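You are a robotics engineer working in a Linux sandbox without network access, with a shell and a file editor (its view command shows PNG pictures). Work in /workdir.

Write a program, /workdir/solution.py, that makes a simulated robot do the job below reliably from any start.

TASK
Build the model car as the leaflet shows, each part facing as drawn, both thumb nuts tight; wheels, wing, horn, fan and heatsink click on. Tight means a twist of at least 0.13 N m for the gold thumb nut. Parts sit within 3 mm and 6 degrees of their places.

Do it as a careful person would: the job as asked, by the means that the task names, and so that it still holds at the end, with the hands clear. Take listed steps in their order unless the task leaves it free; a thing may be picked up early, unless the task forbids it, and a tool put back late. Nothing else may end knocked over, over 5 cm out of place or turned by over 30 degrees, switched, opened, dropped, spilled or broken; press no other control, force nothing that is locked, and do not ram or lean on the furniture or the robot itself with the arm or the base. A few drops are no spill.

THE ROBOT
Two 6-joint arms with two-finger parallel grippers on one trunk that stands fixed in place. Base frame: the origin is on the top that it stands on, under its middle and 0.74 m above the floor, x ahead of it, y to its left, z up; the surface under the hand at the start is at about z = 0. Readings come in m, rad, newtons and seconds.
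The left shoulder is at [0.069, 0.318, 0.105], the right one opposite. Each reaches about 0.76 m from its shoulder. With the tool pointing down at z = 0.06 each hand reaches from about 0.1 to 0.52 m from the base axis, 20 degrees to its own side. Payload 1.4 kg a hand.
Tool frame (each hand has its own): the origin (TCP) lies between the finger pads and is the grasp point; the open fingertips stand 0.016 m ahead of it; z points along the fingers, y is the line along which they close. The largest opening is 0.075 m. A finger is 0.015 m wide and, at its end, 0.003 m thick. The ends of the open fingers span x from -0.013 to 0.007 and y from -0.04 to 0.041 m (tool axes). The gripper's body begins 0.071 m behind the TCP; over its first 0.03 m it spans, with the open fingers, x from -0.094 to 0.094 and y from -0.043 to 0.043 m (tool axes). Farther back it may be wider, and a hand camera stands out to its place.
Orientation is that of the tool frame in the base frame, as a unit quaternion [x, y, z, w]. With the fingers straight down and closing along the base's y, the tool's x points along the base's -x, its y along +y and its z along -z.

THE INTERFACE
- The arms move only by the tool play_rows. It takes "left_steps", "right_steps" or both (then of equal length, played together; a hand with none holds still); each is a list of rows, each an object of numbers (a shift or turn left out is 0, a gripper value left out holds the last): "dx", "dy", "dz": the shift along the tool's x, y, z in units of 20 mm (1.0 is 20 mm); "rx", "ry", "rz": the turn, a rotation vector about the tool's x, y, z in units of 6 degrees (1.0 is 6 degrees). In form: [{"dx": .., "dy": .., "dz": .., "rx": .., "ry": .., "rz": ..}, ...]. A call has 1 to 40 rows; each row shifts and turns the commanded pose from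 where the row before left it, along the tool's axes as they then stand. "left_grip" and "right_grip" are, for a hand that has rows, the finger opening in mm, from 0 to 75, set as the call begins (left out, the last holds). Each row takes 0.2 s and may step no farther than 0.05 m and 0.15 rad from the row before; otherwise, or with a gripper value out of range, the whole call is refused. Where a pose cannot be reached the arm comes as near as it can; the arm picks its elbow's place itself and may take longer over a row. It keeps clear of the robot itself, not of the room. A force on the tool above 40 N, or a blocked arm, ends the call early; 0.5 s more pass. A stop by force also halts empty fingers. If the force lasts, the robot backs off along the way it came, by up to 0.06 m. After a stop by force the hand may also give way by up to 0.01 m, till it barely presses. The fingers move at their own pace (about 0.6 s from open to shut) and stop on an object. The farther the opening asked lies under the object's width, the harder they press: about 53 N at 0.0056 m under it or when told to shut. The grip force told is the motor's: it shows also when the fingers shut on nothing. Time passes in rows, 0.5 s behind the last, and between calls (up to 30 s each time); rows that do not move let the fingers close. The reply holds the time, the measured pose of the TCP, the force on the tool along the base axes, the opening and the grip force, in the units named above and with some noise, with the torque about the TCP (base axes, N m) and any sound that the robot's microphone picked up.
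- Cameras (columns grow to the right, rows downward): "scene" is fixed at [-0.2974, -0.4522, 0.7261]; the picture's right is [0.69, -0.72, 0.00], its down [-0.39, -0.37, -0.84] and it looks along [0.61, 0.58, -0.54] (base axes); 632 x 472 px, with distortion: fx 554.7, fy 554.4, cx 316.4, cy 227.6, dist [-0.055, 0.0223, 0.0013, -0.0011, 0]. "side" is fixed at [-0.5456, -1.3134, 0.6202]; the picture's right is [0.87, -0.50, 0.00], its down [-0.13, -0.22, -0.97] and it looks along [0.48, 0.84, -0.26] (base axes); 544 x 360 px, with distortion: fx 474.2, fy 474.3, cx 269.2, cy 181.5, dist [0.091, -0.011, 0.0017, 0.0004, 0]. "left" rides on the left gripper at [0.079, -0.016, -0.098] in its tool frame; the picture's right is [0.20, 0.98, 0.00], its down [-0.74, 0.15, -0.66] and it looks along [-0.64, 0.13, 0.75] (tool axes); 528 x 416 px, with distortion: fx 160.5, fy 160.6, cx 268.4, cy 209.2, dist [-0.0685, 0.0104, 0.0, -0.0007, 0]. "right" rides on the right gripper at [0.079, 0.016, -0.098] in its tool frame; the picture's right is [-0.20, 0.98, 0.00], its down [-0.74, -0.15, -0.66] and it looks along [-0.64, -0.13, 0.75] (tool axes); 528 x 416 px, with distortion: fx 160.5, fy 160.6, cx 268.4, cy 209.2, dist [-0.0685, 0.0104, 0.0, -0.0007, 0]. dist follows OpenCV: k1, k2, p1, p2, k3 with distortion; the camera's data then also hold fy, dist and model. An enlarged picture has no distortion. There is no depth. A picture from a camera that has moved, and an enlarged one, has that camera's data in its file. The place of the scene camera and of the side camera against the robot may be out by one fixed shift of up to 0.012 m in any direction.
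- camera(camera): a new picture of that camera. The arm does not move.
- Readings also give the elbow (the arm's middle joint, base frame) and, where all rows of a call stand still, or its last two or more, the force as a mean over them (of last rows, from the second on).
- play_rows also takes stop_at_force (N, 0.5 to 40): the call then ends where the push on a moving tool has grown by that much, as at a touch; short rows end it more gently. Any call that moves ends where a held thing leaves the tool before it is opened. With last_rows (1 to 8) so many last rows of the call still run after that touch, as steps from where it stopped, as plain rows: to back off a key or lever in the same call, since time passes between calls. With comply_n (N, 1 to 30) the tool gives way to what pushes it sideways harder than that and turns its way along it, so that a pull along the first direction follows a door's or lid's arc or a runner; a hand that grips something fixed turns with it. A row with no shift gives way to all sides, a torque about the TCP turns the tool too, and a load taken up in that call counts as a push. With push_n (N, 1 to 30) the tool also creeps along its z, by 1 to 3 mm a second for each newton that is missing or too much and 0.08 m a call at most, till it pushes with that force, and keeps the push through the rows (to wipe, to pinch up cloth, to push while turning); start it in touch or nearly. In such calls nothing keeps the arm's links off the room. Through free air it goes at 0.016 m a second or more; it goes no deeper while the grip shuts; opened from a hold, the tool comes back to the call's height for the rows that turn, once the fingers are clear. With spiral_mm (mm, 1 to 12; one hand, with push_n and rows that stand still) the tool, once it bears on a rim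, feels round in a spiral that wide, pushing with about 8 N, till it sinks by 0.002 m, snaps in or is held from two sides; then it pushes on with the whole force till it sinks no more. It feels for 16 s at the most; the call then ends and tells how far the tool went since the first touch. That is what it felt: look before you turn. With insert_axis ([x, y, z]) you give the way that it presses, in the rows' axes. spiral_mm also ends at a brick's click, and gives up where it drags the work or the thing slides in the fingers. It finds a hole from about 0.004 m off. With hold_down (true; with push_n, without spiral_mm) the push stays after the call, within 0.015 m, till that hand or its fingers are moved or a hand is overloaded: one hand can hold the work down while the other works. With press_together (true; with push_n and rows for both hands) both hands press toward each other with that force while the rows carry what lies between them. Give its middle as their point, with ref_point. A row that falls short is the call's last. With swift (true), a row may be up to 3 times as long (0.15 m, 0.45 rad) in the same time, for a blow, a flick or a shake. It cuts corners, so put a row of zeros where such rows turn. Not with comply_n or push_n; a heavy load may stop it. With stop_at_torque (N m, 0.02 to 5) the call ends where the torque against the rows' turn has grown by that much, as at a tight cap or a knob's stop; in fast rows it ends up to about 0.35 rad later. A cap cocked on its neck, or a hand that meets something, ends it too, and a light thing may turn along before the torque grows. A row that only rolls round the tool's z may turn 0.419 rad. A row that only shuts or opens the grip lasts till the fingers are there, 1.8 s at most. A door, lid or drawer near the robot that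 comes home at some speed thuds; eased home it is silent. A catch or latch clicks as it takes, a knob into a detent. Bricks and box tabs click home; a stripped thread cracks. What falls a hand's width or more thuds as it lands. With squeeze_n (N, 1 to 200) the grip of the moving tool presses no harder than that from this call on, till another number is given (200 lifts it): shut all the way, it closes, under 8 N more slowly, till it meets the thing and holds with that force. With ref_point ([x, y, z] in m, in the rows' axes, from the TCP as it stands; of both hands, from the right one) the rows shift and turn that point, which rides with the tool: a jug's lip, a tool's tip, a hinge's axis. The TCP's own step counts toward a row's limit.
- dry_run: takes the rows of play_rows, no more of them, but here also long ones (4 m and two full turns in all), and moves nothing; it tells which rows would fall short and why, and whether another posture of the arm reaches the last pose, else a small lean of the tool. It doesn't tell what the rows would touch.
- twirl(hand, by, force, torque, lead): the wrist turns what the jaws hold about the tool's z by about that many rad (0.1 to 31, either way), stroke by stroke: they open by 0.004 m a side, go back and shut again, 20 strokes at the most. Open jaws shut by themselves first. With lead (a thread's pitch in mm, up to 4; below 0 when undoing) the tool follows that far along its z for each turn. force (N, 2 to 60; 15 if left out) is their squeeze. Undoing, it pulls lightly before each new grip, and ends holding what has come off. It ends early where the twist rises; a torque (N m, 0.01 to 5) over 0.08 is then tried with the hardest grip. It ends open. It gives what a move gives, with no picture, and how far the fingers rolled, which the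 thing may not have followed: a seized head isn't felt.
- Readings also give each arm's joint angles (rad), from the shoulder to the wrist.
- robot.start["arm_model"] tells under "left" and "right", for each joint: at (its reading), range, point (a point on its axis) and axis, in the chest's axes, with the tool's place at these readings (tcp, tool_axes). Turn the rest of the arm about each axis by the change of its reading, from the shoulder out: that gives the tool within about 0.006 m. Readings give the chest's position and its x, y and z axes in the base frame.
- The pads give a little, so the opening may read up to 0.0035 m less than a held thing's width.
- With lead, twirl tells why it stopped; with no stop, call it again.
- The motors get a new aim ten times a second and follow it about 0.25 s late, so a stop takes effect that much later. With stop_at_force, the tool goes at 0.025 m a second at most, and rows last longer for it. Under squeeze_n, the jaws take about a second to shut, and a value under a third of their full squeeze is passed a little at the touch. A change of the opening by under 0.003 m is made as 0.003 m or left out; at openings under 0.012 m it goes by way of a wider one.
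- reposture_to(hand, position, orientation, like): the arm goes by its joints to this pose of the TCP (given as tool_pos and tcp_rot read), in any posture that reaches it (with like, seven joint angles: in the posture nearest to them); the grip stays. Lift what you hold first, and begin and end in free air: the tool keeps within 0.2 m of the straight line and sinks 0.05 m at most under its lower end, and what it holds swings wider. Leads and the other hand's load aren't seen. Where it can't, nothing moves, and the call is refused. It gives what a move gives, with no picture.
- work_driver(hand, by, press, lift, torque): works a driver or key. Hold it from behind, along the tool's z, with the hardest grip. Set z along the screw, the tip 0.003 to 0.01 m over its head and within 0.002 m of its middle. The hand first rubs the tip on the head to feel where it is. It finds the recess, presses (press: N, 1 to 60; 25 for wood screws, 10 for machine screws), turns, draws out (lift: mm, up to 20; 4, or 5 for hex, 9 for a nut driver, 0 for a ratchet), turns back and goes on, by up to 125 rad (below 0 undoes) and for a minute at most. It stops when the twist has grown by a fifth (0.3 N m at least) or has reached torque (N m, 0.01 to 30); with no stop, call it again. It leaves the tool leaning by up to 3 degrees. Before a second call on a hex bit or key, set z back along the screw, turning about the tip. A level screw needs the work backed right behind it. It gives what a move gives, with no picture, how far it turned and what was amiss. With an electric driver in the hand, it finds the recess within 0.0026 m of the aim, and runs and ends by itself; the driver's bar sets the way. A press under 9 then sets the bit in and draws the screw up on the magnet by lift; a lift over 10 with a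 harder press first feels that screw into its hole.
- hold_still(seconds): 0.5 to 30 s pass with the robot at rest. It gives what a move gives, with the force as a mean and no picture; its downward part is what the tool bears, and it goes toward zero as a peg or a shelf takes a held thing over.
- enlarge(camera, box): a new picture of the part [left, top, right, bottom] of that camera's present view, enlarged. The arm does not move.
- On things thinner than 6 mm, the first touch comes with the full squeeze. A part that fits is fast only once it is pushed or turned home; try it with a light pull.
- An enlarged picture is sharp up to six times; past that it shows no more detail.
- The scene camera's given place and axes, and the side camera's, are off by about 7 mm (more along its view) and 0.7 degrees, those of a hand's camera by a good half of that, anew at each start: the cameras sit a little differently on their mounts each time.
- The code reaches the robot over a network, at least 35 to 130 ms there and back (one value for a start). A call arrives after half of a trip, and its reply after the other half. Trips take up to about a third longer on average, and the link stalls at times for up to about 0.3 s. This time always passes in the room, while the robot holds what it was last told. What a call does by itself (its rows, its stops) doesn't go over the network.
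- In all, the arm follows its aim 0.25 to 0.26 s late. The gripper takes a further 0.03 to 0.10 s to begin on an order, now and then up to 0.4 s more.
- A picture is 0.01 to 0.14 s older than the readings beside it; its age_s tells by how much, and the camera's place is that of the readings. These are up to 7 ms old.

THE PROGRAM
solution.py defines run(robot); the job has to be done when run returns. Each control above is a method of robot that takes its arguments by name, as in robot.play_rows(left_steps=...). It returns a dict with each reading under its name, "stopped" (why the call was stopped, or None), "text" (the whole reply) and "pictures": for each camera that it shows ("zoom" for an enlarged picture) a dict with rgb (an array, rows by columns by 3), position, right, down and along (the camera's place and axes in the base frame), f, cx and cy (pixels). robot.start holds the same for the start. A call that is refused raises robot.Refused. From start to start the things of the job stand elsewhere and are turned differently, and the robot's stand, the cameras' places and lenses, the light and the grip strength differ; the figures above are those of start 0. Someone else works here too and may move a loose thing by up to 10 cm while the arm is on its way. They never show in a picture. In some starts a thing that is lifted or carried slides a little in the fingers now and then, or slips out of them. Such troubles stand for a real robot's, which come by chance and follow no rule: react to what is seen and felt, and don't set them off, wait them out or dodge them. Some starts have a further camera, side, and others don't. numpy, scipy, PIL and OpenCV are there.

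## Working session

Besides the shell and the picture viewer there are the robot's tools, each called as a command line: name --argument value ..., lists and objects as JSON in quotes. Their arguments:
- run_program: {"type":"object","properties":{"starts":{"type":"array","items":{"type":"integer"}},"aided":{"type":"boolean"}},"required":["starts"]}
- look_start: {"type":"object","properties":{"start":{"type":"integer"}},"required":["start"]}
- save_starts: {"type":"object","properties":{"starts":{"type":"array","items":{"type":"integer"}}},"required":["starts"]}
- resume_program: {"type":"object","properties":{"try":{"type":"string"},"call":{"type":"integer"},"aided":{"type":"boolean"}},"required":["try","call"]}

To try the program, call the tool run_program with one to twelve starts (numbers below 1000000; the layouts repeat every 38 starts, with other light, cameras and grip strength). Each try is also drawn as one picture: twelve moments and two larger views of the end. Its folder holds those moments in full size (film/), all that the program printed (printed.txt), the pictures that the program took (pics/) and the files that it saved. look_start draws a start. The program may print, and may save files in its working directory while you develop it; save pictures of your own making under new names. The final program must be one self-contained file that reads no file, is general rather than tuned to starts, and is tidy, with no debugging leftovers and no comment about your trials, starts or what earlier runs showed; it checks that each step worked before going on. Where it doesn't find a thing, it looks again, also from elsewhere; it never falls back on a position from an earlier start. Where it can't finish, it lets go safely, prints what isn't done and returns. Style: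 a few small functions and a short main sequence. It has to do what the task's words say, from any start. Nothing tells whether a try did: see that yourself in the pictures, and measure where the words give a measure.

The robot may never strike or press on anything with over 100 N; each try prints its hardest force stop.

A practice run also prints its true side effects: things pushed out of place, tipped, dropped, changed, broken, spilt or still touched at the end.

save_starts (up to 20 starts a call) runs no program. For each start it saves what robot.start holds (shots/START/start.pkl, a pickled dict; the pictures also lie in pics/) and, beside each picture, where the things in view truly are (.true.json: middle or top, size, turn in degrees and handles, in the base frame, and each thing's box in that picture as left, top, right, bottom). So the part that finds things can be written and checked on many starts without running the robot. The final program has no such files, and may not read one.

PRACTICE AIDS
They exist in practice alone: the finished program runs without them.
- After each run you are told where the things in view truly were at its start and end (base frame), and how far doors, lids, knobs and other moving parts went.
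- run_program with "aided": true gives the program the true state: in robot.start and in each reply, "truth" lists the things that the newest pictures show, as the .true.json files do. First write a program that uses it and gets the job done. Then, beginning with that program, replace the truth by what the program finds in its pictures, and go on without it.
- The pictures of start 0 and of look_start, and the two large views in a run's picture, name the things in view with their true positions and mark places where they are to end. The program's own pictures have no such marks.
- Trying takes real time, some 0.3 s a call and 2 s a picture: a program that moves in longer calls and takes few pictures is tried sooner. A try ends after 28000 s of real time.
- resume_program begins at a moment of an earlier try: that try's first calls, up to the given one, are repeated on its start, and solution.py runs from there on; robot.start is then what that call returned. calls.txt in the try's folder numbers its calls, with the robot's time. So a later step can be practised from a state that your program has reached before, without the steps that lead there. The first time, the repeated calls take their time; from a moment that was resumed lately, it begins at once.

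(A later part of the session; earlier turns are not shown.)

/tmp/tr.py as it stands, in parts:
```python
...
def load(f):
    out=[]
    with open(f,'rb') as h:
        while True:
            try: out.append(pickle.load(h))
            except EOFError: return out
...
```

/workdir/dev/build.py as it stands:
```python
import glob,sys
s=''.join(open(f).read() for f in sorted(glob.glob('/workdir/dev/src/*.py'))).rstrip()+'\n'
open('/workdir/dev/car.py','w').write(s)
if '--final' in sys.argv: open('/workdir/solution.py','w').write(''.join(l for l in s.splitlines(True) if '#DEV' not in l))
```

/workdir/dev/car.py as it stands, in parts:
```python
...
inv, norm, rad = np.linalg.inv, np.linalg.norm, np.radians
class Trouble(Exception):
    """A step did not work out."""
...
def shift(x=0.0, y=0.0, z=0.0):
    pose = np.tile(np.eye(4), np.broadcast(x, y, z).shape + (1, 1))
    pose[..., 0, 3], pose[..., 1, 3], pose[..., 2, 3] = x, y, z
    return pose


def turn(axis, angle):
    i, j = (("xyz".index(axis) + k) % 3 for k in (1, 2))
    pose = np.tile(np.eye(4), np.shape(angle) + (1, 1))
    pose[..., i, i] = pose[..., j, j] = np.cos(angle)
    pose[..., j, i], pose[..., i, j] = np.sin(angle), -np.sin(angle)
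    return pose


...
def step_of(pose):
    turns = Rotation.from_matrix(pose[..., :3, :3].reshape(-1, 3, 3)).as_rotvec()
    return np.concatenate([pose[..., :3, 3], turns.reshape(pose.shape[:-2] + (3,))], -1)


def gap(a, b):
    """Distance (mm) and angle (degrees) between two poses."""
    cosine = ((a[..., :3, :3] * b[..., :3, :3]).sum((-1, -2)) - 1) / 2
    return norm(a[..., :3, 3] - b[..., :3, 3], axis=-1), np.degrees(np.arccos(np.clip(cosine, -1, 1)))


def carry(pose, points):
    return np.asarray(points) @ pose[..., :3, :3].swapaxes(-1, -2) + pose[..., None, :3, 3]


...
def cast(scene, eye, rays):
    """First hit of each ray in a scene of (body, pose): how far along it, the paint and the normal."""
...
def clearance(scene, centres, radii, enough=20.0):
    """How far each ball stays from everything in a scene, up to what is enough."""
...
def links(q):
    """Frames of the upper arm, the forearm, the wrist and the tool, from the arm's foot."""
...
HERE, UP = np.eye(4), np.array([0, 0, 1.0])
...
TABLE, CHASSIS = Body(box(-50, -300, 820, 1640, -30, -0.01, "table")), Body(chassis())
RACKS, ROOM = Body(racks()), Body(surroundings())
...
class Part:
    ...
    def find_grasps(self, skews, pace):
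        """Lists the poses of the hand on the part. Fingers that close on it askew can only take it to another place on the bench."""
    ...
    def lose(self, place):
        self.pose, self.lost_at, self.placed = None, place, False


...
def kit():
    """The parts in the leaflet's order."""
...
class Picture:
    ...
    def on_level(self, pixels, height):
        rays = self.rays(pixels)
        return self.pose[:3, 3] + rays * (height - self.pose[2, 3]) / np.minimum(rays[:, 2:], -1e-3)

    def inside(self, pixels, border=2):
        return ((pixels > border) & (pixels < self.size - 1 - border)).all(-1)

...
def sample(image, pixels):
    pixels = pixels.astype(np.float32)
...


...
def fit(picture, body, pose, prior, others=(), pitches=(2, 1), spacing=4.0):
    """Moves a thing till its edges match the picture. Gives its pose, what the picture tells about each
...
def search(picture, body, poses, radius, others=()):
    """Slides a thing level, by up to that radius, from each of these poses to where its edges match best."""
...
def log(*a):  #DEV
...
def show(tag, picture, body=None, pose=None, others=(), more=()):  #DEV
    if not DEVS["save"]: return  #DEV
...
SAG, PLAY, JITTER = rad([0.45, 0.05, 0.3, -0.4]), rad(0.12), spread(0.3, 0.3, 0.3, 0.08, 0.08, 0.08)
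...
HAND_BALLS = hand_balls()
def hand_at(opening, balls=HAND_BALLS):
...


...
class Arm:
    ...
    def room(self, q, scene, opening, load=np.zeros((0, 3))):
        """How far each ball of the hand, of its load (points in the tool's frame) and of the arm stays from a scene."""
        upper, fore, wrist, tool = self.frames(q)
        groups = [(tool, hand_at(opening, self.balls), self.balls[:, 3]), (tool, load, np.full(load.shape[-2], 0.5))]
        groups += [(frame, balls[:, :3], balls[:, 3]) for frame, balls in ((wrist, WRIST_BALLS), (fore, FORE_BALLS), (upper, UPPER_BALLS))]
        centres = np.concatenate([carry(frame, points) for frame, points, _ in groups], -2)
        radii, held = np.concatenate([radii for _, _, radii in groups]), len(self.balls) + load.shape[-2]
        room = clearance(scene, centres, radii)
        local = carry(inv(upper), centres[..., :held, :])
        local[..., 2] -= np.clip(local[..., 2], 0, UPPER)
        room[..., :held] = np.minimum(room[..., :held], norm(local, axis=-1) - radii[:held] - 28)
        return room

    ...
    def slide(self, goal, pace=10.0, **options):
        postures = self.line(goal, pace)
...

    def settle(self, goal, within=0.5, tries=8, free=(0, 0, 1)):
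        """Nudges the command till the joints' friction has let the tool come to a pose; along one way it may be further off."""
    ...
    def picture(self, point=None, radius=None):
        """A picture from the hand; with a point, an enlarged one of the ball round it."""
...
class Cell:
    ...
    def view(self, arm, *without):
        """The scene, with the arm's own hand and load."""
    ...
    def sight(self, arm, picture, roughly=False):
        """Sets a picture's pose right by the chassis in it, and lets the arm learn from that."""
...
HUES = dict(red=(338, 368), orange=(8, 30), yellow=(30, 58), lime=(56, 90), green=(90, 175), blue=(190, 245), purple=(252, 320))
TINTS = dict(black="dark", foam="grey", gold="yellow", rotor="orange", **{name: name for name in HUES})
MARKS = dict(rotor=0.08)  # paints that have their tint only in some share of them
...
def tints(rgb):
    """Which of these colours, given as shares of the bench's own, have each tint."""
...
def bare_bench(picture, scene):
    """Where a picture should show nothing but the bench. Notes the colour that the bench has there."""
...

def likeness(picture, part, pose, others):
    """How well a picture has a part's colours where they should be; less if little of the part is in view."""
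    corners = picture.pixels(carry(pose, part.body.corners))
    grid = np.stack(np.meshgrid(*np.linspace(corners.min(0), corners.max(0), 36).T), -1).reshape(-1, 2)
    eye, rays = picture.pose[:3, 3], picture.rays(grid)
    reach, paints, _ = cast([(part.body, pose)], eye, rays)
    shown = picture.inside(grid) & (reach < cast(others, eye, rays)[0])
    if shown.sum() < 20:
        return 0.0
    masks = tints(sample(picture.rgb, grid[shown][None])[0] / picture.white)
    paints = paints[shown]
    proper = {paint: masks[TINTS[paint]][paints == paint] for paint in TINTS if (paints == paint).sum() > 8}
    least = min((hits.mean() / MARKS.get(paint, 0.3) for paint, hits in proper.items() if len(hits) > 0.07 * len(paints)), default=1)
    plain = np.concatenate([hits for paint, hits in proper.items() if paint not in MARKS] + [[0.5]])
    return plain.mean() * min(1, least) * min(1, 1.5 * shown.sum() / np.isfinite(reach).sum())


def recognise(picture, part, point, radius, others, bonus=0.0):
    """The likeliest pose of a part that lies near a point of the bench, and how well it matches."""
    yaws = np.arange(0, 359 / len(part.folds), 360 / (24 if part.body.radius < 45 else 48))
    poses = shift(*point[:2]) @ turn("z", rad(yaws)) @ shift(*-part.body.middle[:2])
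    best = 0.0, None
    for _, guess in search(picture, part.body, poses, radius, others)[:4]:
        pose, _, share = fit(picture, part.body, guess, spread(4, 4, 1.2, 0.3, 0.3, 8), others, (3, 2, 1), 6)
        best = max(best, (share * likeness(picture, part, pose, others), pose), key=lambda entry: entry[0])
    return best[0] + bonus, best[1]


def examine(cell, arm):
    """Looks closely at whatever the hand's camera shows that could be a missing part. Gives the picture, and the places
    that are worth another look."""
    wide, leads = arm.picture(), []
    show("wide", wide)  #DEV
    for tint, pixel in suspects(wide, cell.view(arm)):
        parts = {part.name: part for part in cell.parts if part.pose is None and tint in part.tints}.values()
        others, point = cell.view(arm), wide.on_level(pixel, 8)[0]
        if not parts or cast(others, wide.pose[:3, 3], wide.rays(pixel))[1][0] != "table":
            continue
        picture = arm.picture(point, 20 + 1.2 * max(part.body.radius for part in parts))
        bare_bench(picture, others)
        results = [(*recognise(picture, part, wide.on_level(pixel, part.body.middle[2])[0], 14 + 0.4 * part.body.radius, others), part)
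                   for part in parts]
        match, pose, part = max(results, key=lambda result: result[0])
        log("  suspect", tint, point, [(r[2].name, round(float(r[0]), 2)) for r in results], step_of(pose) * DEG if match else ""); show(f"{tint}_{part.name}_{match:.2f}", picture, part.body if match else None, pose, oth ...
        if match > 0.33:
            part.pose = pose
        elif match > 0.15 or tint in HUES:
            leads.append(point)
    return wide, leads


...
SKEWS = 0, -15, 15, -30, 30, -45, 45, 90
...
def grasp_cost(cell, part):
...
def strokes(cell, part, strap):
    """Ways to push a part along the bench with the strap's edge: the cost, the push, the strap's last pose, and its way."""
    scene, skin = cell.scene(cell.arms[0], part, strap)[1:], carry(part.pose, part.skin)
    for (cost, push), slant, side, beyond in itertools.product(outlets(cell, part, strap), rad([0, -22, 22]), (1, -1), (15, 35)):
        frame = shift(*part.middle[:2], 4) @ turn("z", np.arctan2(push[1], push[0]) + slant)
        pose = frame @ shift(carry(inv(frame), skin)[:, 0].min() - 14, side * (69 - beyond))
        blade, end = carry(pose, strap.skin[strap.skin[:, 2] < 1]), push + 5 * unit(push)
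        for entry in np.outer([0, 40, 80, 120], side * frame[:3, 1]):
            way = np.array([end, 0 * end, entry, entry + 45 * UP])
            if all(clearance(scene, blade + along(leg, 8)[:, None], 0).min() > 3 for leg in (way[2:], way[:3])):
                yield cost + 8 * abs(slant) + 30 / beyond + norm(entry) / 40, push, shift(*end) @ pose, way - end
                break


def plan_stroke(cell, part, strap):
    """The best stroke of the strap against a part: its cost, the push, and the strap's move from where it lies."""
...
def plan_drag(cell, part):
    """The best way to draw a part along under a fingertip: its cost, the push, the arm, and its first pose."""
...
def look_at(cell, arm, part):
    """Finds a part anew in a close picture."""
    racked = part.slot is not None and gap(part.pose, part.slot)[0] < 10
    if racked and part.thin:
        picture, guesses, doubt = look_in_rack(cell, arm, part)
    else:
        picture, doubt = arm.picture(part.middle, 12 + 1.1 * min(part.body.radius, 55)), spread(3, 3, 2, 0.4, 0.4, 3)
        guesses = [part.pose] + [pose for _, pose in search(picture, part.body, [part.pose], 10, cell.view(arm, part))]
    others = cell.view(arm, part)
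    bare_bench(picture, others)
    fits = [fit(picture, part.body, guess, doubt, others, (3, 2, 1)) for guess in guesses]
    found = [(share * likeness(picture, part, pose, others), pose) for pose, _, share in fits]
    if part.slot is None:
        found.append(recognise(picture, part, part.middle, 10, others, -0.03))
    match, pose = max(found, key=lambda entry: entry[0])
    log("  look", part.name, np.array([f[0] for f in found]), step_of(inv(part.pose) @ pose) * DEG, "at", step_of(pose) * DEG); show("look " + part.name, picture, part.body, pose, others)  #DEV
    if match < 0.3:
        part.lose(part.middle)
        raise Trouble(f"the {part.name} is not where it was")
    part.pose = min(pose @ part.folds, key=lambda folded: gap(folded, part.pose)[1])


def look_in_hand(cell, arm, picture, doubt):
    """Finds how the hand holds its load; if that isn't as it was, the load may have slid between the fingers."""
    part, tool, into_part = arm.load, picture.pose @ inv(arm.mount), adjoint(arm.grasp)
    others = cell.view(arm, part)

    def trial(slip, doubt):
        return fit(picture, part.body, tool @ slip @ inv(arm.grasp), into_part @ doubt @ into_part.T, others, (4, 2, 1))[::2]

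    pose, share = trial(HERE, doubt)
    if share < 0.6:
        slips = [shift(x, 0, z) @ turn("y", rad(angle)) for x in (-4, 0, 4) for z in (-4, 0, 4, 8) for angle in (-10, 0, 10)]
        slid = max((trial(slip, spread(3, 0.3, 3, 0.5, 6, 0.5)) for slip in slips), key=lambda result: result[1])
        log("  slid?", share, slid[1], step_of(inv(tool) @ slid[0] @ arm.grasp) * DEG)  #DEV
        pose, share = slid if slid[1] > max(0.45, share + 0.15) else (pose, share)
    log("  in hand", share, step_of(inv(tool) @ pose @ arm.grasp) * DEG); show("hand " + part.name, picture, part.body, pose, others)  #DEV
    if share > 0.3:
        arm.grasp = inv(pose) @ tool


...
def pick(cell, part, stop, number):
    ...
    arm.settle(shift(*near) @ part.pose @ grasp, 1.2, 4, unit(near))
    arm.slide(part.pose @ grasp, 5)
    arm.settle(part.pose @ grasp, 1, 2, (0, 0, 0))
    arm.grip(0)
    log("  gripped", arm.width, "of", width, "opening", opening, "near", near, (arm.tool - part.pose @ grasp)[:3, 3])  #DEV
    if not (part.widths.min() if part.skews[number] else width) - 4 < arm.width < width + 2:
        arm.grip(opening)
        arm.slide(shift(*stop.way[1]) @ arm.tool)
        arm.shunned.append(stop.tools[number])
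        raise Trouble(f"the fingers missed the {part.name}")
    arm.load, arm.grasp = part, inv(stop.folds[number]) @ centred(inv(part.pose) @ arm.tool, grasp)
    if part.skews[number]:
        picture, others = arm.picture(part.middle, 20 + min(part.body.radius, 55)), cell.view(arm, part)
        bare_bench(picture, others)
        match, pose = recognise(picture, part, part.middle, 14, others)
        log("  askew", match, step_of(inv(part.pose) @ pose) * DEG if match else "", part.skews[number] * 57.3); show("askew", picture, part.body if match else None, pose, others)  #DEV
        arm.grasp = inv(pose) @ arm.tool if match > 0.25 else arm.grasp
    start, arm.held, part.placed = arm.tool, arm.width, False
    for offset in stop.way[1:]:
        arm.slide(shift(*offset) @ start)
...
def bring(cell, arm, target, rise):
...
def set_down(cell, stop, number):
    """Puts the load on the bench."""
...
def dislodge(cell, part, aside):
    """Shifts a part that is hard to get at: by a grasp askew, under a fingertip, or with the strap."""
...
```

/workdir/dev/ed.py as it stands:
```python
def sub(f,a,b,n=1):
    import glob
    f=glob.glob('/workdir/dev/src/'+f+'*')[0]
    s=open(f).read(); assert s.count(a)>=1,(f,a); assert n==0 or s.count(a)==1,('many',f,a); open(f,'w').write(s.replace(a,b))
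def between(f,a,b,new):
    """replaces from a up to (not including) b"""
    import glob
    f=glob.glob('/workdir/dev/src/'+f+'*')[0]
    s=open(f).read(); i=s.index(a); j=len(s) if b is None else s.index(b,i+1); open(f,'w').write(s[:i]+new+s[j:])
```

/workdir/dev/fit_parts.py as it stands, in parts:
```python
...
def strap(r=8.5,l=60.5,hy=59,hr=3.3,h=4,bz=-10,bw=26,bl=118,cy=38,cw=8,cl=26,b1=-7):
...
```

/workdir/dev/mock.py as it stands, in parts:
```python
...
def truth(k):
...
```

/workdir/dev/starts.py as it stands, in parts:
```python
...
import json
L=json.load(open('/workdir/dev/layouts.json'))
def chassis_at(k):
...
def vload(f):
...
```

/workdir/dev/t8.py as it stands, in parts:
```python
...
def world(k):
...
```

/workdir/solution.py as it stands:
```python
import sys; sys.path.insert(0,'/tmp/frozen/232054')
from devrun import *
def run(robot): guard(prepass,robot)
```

```bash
cd /workdir; export OMP_NUM_THREADS=1; python3 - <<'E'
import sys; sys.path.insert(0,'dev')
from ed import *
between('70','''def likeness(''','''def recognise(''','''def showing(picture, part, pose, others):
    """Points of a picture at which a part should show, its paint at each, and what share of the part they are."""
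    corners = picture.pixels(carry(pose, part.body.corners))
    grid = np.stack(np.meshgrid(*np.linspace(corners.min(0), corners.max(0), 36).T), -1).reshape(-1, 2)
    eye, rays = picture.pose[:3, 3], picture.rays(grid)
    reach, paints, _ = cast([(part.body, pose)], eye, rays)
    shown = picture.inside(grid) & (reach < cast(others, eye, rays)[0])
    return grid[shown], paints[shown], shown.sum() / max(1, np.isfinite(reach).sum())


def likeness(picture, part, pose, others):
    """How well a picture has a part's colours where they should be; less if little of the part is in view."""
    pixels, paints, share = showing(picture, part, pose, others)
    if len(pixels) < 20:
        return 0.0
    masks = tints(sample(picture.rgb, pixels[None])[0] / picture.white)
    proper = {paint: masks[TINTS[paint]][paints == paint] for paint in TINTS if (paints == paint).sum() > 8}
    least = min((hits.mean() / MARKS.get(paint, 0.3) for paint, hits in proper.items() if len(hits) > 0.03 * len(paints)), default=1)
    plain = np.concatenate([hits for paint, hits in proper.items() if paint not in MARKS] + [[0.5]])
    return plain.mean() * min(1, least) * min(1, 0.4 + share)


''')
sub('70','''        best = max(best, (share * likeness(picture, part, pose, others), pose), key=lambda entry: entry[0])
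''','''        if clearance([entry for entry in others if entry[0] not in (TABLE, ROOM)], carry(pose, part.skin) + 2 * UP, 0).min() > -1 or \\
                (clearance(others[1:], carry(pose, part.skin), 0) < 0).mean() < 0.04:
            best = max(best, (share * likeness(picture, part, pose, others), pose), key=lambda entry: entry[0])
''')
E
python3 dev/build.py; cd dev; grep -n -A14 "^def vload" starts.py; cat > /tmp/d.py <<'E'
import sys,glob,re,collections; sys.path.insert(0,'/workdir/dev')
from starts import *
from mock import truth
S=collections.defaultdict(lambda:([],[])); K={p.name.replace(' ','_'):p for p in kit()}
for d in sorted(glob.glob('/workdir/runs/04[24]*')):
    T=truth(int(d.split('start')[-1]))
    for f in glob.glob(d+'/v*_0.[2-9]*.pkl'):
        m=re.search(r'v\d+_[a-z]+_(\w+)_(0\.\d+)',f); name=m[1]
        if name not in('motor','fan','servo','bumper'): continue
        pic,pose,others=vload(f); p=K[name]; bare_bench(pic,others)
        sh=fit(pic,p.body,pose,JITTER,others,(1,),6)[2]; sc=sh*likeness(pic,p,pose,others); c=clearance(others[1:],carry(pose,p.skin),0); xy=pose[:2,3]
        ok=any(t.name==p.name and t.pose is not None and norm(t.pose[:2,3]-xy)<15 for t in T)
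        S[name][not ok].append((int(sc*100),int((c<0).mean()*100)) if ok else (int(sc*100),int((c<0).mean()*100),*map(int,xy)))
for k,(a,b) in S.items(): print(k,'true',*[x if x[1] else x[0] for x in sorted(a)],'| false',*sorted(b)[-8:])
E
python3 /tmp/d.py
```

```text
11:def vload(f):
12-    d=pickle.load(open(f,'rb')); p=Picture(dict(rgb=cv2.imdecode(d['png'],1),f=d['focal'][0],fy=d['focal'][1],cx=d['centre'][0]+.5,cy=d['centre'][1]+.5,dist=d['lens']),d['pose']); p.at=d['at']; p.extra=d.get('extra'); return p
13-def others_of(p):
14-    K={q.name:q.body for q in kit()}; K.update(TABLE=TABLE,CHASSIS=CHASSIS,RACKS=RACKS,ROD_RACK=ROD_RACK,ROOM=ROOM)
15-    return [(K[b] if isinstance(b,str) else b,q) for b,q in p.extra]Traceback (most recent call last):
  File "/tmp/d.py", line 10, in <module>
    pic,pose,others=vload(f); p=K[name]; bare_bench(pic,others)
    ^^^^^^^^^^^^^^^
TypeError: cannot unpack non-iterable Picture object
```

```bash
cd /workdir/dev; export OMP_NUM_THREADS=1; sed -i 's/pic,pose,others=vload(f);/pic=vload(f); pose=pic.at; others=others_of(pic);/' /tmp/d.py; python3 /tmp/d.py
```

```text
fan true 48 58 65 67 67 69 71 71 72 72 73 74 83 88 | false (29, 0, -309, 155) (29, 12, -310, 155) (30, 6, -310, 155) (33, 0, -309, 155) (57, 0, -6, 195) (58, 0, -7, 195) (58, 0, -6, 194) (58, 0, -4, 199)
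bumper true 53 55 68 68 69 70 (72, 13) 76 76 76 77 84 86 | false (20, 0, 222, 238) (26, 32, -320, -284) (28, 58, -311, 292) (35, 58, -313, 260) (41, 60, -313, -238) (43, 59, -314, -257) (73, 0, 186, 317) (78, 0, -24, 279)
servo true 43 47 47 53 53 54 60 60 62 62 63 68 | false (0, 0, -293, 114) (0, 0, -280, 87) (0, 28, -314, 147) (45, 0, 273, 228) (46, 6, 276, 226) (47, 6, 275, 226) (51, 0, 171, 346) (69, 0, 225, 274)
motor true 22 35 39 44 44 45 45 45 47 48 53 53 54 56 64 69 | false (29, 2, -10, 167) (29, 19, 13, 106) (30, 0, 95, 442) (30, 22, -23, 276) (32, 11, 297, 349) (32, 27, 273, 349) (33, 13, -23, 280) (41, 0, -127, -178)
```

```bash
cd /workdir/dev; export OMP_NUM_THREADS=1; cat > /tmp/d.py <<'E'
import sys,glob,re,pickle; sys.path.insert(0,'/workdir/dev')
from devrun import *
def feats(q):
    u,f,w,t=links(q); H=carry(t,hand_at(40)); R=HAND_BALLS[:,3]
    def seg(P,a,b):
        L=P.copy(); L[...,2]-=np.clip(L[...,2],a,b); return norm(L,axis=-1)
    palm=HAND_BALLS[:,4]==0; ax=carry(t,np.array([(-44,0,-z) for z in range(60,170,20)]+[(0,0,-z) for z in range(-16,60,15)],float))
    return np.stack([(seg(H,-105,0)-R)[:,~palm].min(1),(seg(H,-105,0)-R)[:,palm].min(1),(seg(carry(inv(u),H),0,264)-R)[:,~palm].min(1),(seg(carry(inv(u),H),0,264)-R)[:,palm].min(1),seg(carry(inv(u),ax),0,264).min(1),seg(ax,-105,0).min(1),np.degrees(q[:,2])],1)
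A=[];B=[]
for d in sorted(glob.glob('/workdir/runs/04[024]*')):
    L={int(l[1:].split()[0]):int(re.search(r'row (\d+)',l)[1]) for l in open(d+'/log.txt') if 'would meet' in l}
    f=open(d+'/trace.pkl','rb')
    while True:
        try: t=pickle.load(f)
        except EOFError: break
        if t['call'] in L: B.append(t['cmd'][L[t['call']]-1])
        else: A+=list(t['cmd'])
A=np.array(A); A=A[~np.isnan(A).any(1)]; FA=np.concatenate([feats(a) for a in np.array_split(A,40)]); print(len(A)); 
for p in 0,0.03,0.2,1: print(p,np.r_[np.percentile(FA[:,:6],p,axis=0),np.percentile(FA[:,6],100-p)].round())
print(np.unique(feats(np.array(B)).round(),axis=0))
E
python3 /tmp/d.py
```

```text
30506
0 [ 60.  56.  50.  35.  57.  84. 161.]
0.03 [ 77.  65.  58.  42.  71.  90. 157.]
0.2 [ 91.  72.  72.  47.  90. 109. 154.]
1 [118.  92.  99.  65. 128. 147. 147.]
[[ 50.  81.  31.  60.  53.  70. 134.]
 [ 51.  81.  31.  60.  53.  70. 134.]
 [ 52.  82.  32.  61.  54.  71. 133.]
 [ 63.  84.  46.  65.  66.  85. 133.]
 [ 65.  94.  46.  71.  67.  86. 130.]
 [ 66.  97.  47.  51.  64.  82. 131.]
 [ 68.  85.  49.  67.  72.  89. 134.]
 [ 69.  99.  50.  46.  69.  87. 129.]
 [ 74.  61.  70.  47.  93. 108. 158.]
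 [ 75. 105.  55.  81.  76.  95. 128.]
 [ 76.  86.  57.  69.  88. 106. 135.]
 [ 77.  94.  60.  78.  85. 103. 130.]
 [ 77. 108.  58.  83.  81.  99. 128.]
 [164.  72. 147.  52. 158. 176. 149.]]
```

```bash
cd /workdir; export OMP_NUM_THREADS=1; python3 - <<'E'
import sys; sys.path.insert(0,'dev')
from ed import *
sub('70','''        if clearance([entry for entry in others if entry[0] not in (TABLE, ROOM)], carry(pose, part.skin) + 2 * UP, 0).min() > -1 or \\
                (clearance(others[1:], carry(pose, part.skin), 0) < 0).mean() < 0.04:
''','''        if (clearance(others[1:], carry(pose, part.skin), 0) < 0).mean() < 0.2:
''')
sub('70','''        if match > 0.33:
            part.pose = pose''','''        if match > (0.27 if part.tints[0] in HUES else 0.37):
            part.pose = pose''')
sub('50','''norm(local, axis=-1) - radii[:held] - 28)''','''norm(local, axis=-1) - radii[:held] - np.where(radii[:held] < 15, 56, 44))''')
between('90','''    if match < 0.3:
        part.lose(part.middle)''','''def look_in_hand''','''    shown = showing(picture, part, part.pose, others)[2]
    if match > 0.3 * min(1, 0.4 + shown) and shown > 0.15:
        part.pose = min(pose @ part.folds, key=lambda folded: gap(folded, part.pose)[1])
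    elif shown > 0.5:
        part.lose(part.middle)
        raise Trouble(f"the {part.name} is not where it was")


''')
sub('90','''        arm.shunned.append(stop.tools[number])
        raise Trouble(f"the fingers missed the {part.name}")''','''        arm.shunned.append(stop.tools[number])
        if part.slot is None:
            part.lose(part.middle)
        raise Trouble(f"the fingers missed the {part.name}")''')
E
python3 dev/build.py; cd dev; cat > /tmp/d.py <<'E'
import sys,glob,re,collections; sys.path.insert(0,'/workdir/dev')
from starts import *
C=collections.defaultdict(list)
for f in sorted(glob.glob('/workdir/runs/044_start80/v*wide.pkl')):
    pic=vload(f); pic.white=np.percentile(pic.rgb.reshape(-1,3),80,axis=0); m=tints(pic.rgb/pic.white)['yellow'].astype(np.uint8)
    n,_,st,mid=cv2.connectedComponentsWithStats(m)
    for a,px in zip(st[1:,4],mid[1:]):
        P=pic.on_level(px,8)[0]; far=norm(P-pic.pose[:3,3]); s=a*(far/pic.focal[0])**2
        if a>6 and s>60 and far<450: C[tuple((P[:2]/40).round().astype(int)*40)].append(f[-13:-9])
for k,v in sorted(C.items(),key=lambda e:-len(e[1]))[:14]: print(*k,len(v),*v[:3],end=' | ')
E
python3 /tmp/d.py; grep "suspect yellow" ../runs/044_start80/log.txt | sed 's/  */ /g' | awk '{print $6,$7,$8,$9,$10,$11,$12}' | sort | head -20 | tr '\n' ';'
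```

```text
120 200 30 v020 v029 v037 | 40 -320 19 v011 v045 v060 | -40 -40 17 v037 v063 v082 | 0 160 16 v020 v029 v037 | -120 0 15 v029 v037 v045 | -40 0 15 v049 v060 v062 | 80 320 13 v020 v037 v062 | 80 280 12 v029 v055 v086 | 80 0 12 v066 v114 v116 | 240 200 11 v029 v037 v079 | 160 -280 11 v045 v066 v114 | 80 -280 11 v049 v063 v091 | -120 -40 11 v083 v109 v114 | -80 -40 10 v029 v045 v112 | [ -1.23 131.11 8. ] [('receiver', 0.0),;[ -1.93 178.78 8. ] [('receiver', 0.06)];[ -3.51 182.54 8. ] [('receiver', 0.0)];[ -3.61 184.2 8. ] [('receiver', 0.02)];[ -4.48 178.24 8. ] [('receiver', 0.0),;[ -6.07 169.15 8. ] [('receiver', 0.01),;[ -6.15 173.21 8. ] [('receiver', 0.01),;[ -6.77 178.46 8. ] [('receiver', 0.02),;[ -7.55 179.26 8. ] [('receiver', 0.06)];[ -8.5 174.91 8. ] [('receiver', 0.01)];[ 14.82 164.19 8. ] [('receiver', 0.02)];[ 17.03 168.2 8. ] [('receiver', 0.0)];[ 24.47 141.04 8. ] [('receiver', 0.0)];[ 25.34 159.22 8. ] [('receiver', 0.01)];[ 25.5 -152.88 8. ] [('receiver', 0.14)];[ 29.41 170.03 8. ] [('receiver', 0.03)];[ 33.75 172.79 8. ] [('receiver', 0.0)];[ 36.86 -140.91 8. ] [('receiver', 0.3)];[ 38.7 179.56 8. ] [('receiver', 0.0)];[ 42.24 -137.52 8. ] [('receiver', 0.25)];
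```

```bash
cd /workdir; export OMP_NUM_THREADS=1; python3 - <<'E'
import sys; sys.path.insert(0,'dev')
from ed import *
sub('80','''(1, -1), (15, 35)):''','''(1, -1), (8, 16, 35)):''')
sub('80','''0).min() > 3 for leg in''','''0).min() > 2 for leg in''')
sub('80','''+ 30 / beyond +''','''+ 60 / beyond +''')
E
python3 dev/build.py; cat > dev/t16.py <<'E'
from t10 import *
import time
from devrun import why
def sim(cell,p,tag):
    t=time.time(); out=[]; p0=p.pose
    p.find_grasps(SKEWS if len(p.folds)<5 else [0],6)
    for n in range(4):
        b=grasp_cost(cell,p)
        if b<20: out.append(f'grasp{b:.0f}'); break
        d=plan_drag(cell,p); s=plan_stroke(cell,p,cell.strap); m=min(d,s,key=lambda e:e[0])
        if not np.isfinite(m[0]): out.append('FAIL'); break
        out.append(f'd{d[0]:.0f}/s{s[0]:.0f}'); p.pose=shift(*m[1])@p.pose
    print(tag,*out,'t',round(time.time()-t),end=' | ',flush=True); p.pose=p0
if __name__=='__main__':
  for a in sys.argv[1:]:
    k,i,*xy=a.split(':'); cell=world(int(k)); p=cell.parts[int(i)]
    if xy: p.pose=shift(float(xy[0]),float(xy[1]))@turn('z',rad(float(xy[2])))
    print(a,p.name,end=' '); sim(cell,p,'early')
    for q in cell.parts[:min(9,int(i))]: q.pose=q.seat
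    sim(cell,p,'late'); print()
E
cd dev; python3 t16.py 5:11:-8:99:0 7:7:24:-148:6 4:1:33:-143:0 12:4 | sed 's/inf/-/g'
```

```text
5:11:-8:99:0 thumb nut early FAIL t 6 | late d-/s50 grasp4 t 9 | 
7:7:24:-148:6 heatsink early FAIL t 9 | late FAIL t 8 | 
4:1:33:-143:0 receiver early d-/s53 grasp2 t 7 | late d-/s53 grasp2 t 8 | 
12:4 battery early FAIL t 5 | late FAIL t 6 | 
```

```bash
cd /workdir; export OMP_NUM_THREADS=1; python3 - <<'E'
import sys; sys.path.insert(0,'dev')
from ed import *
between('90','''    bring(cell, arm, shift(*end.way[-2]) @ target, end.way[-1] - end.way[-2])
    cell.sight''','''def dislodge(''','''    try:
        bring(cell, arm, shift(*end.way[-2]) @ target, end.way[-1] - end.way[-2])
        cell.sight(arm, arm.picture(part.middle, 130))
        for k, offset in enumerate([*end.way[-2::-1], *end.way[1:]]):
            arm.slide(shift(*offset) @ target @ arm.grasp, 6)
            if k < 2:
                arm.settle(shift(*offset) @ target @ arm.grasp, 1.5, 3, (0, 0, 0))
            if k < 3: log("  rake", k, step_of(inv(shift(*offset) @ target) @ arm.tool @ inv(arm.grasp)) * DEG); show("rake", arm.picture(part.middle, 110), cell.strap.body, arm.tool @ inv(arm.grasp), cell.view(arm, cell.strap))  #DEV
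        part.pose = shift(*push) @ part.pose
    finally:
        if arm.load:
            set_down(cell, start, number)


''')
E
dev/full; rm -rf runs/00* runs/01* runs/02*; grep -B6 -A3 "slipped" runs/040_start58/log.txt | sed 's/  */ /g' | cut -c1-190
```

```text
[327 t387 c52] plan fan left total 4.76 seat way [ 0. 0. 40.] width 28 tilt 12.0 awk 1.7 0.91 2.15
[332 t392 c52] look fan [0.69 0.69 0.66] [-0.08 -1.69 0.2 0.04 -0.21 -0.5 ] at [ 0.17 349.95 0.2 0.08 -0.2 22.54]
[334 t395 c52] look fan [0.69 0.69 0.65] [-0.03 0.92 0.65 0.02 -0.16 0.29] at [ -0.22 350.78 0.84 0.13 -0.35 22.83]
[339 t400 c52] gripped 26.9 of 28 opening 52 near [ 0. 0. 11.43] [0.22 0.38 0.45]
[341 t402 c52] in hand 0.73 [ 1. 0.03 0.52 -0.14 0.12 0.17]
[342 t404 c52] NOTE left stopped in row 5 (left hand): the held thing left the tool; the commanded pose is now the measured one ['heard: thud', 'stopped in row 5 (left hand): the held thing 
[342 t404 c52] TROUBLE the fan has slipped out of the fingers
[346 t408 c53] suspect orange [144.35 328.2 8. ] [('fan', 0.04)] [158.44 363.7 -0.04 0.19 0.07 46.17]
[347 t408 c53] suspect orange [ -9.1 349.97 8. ] [('fan', 0.23)] [ -9.4 357.91 0.18 -0.05 0.08 5.6 ]
[348 t408 c53] suspect dark [238.92 301.75 8. ] [('fan', 0.0)] 
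```

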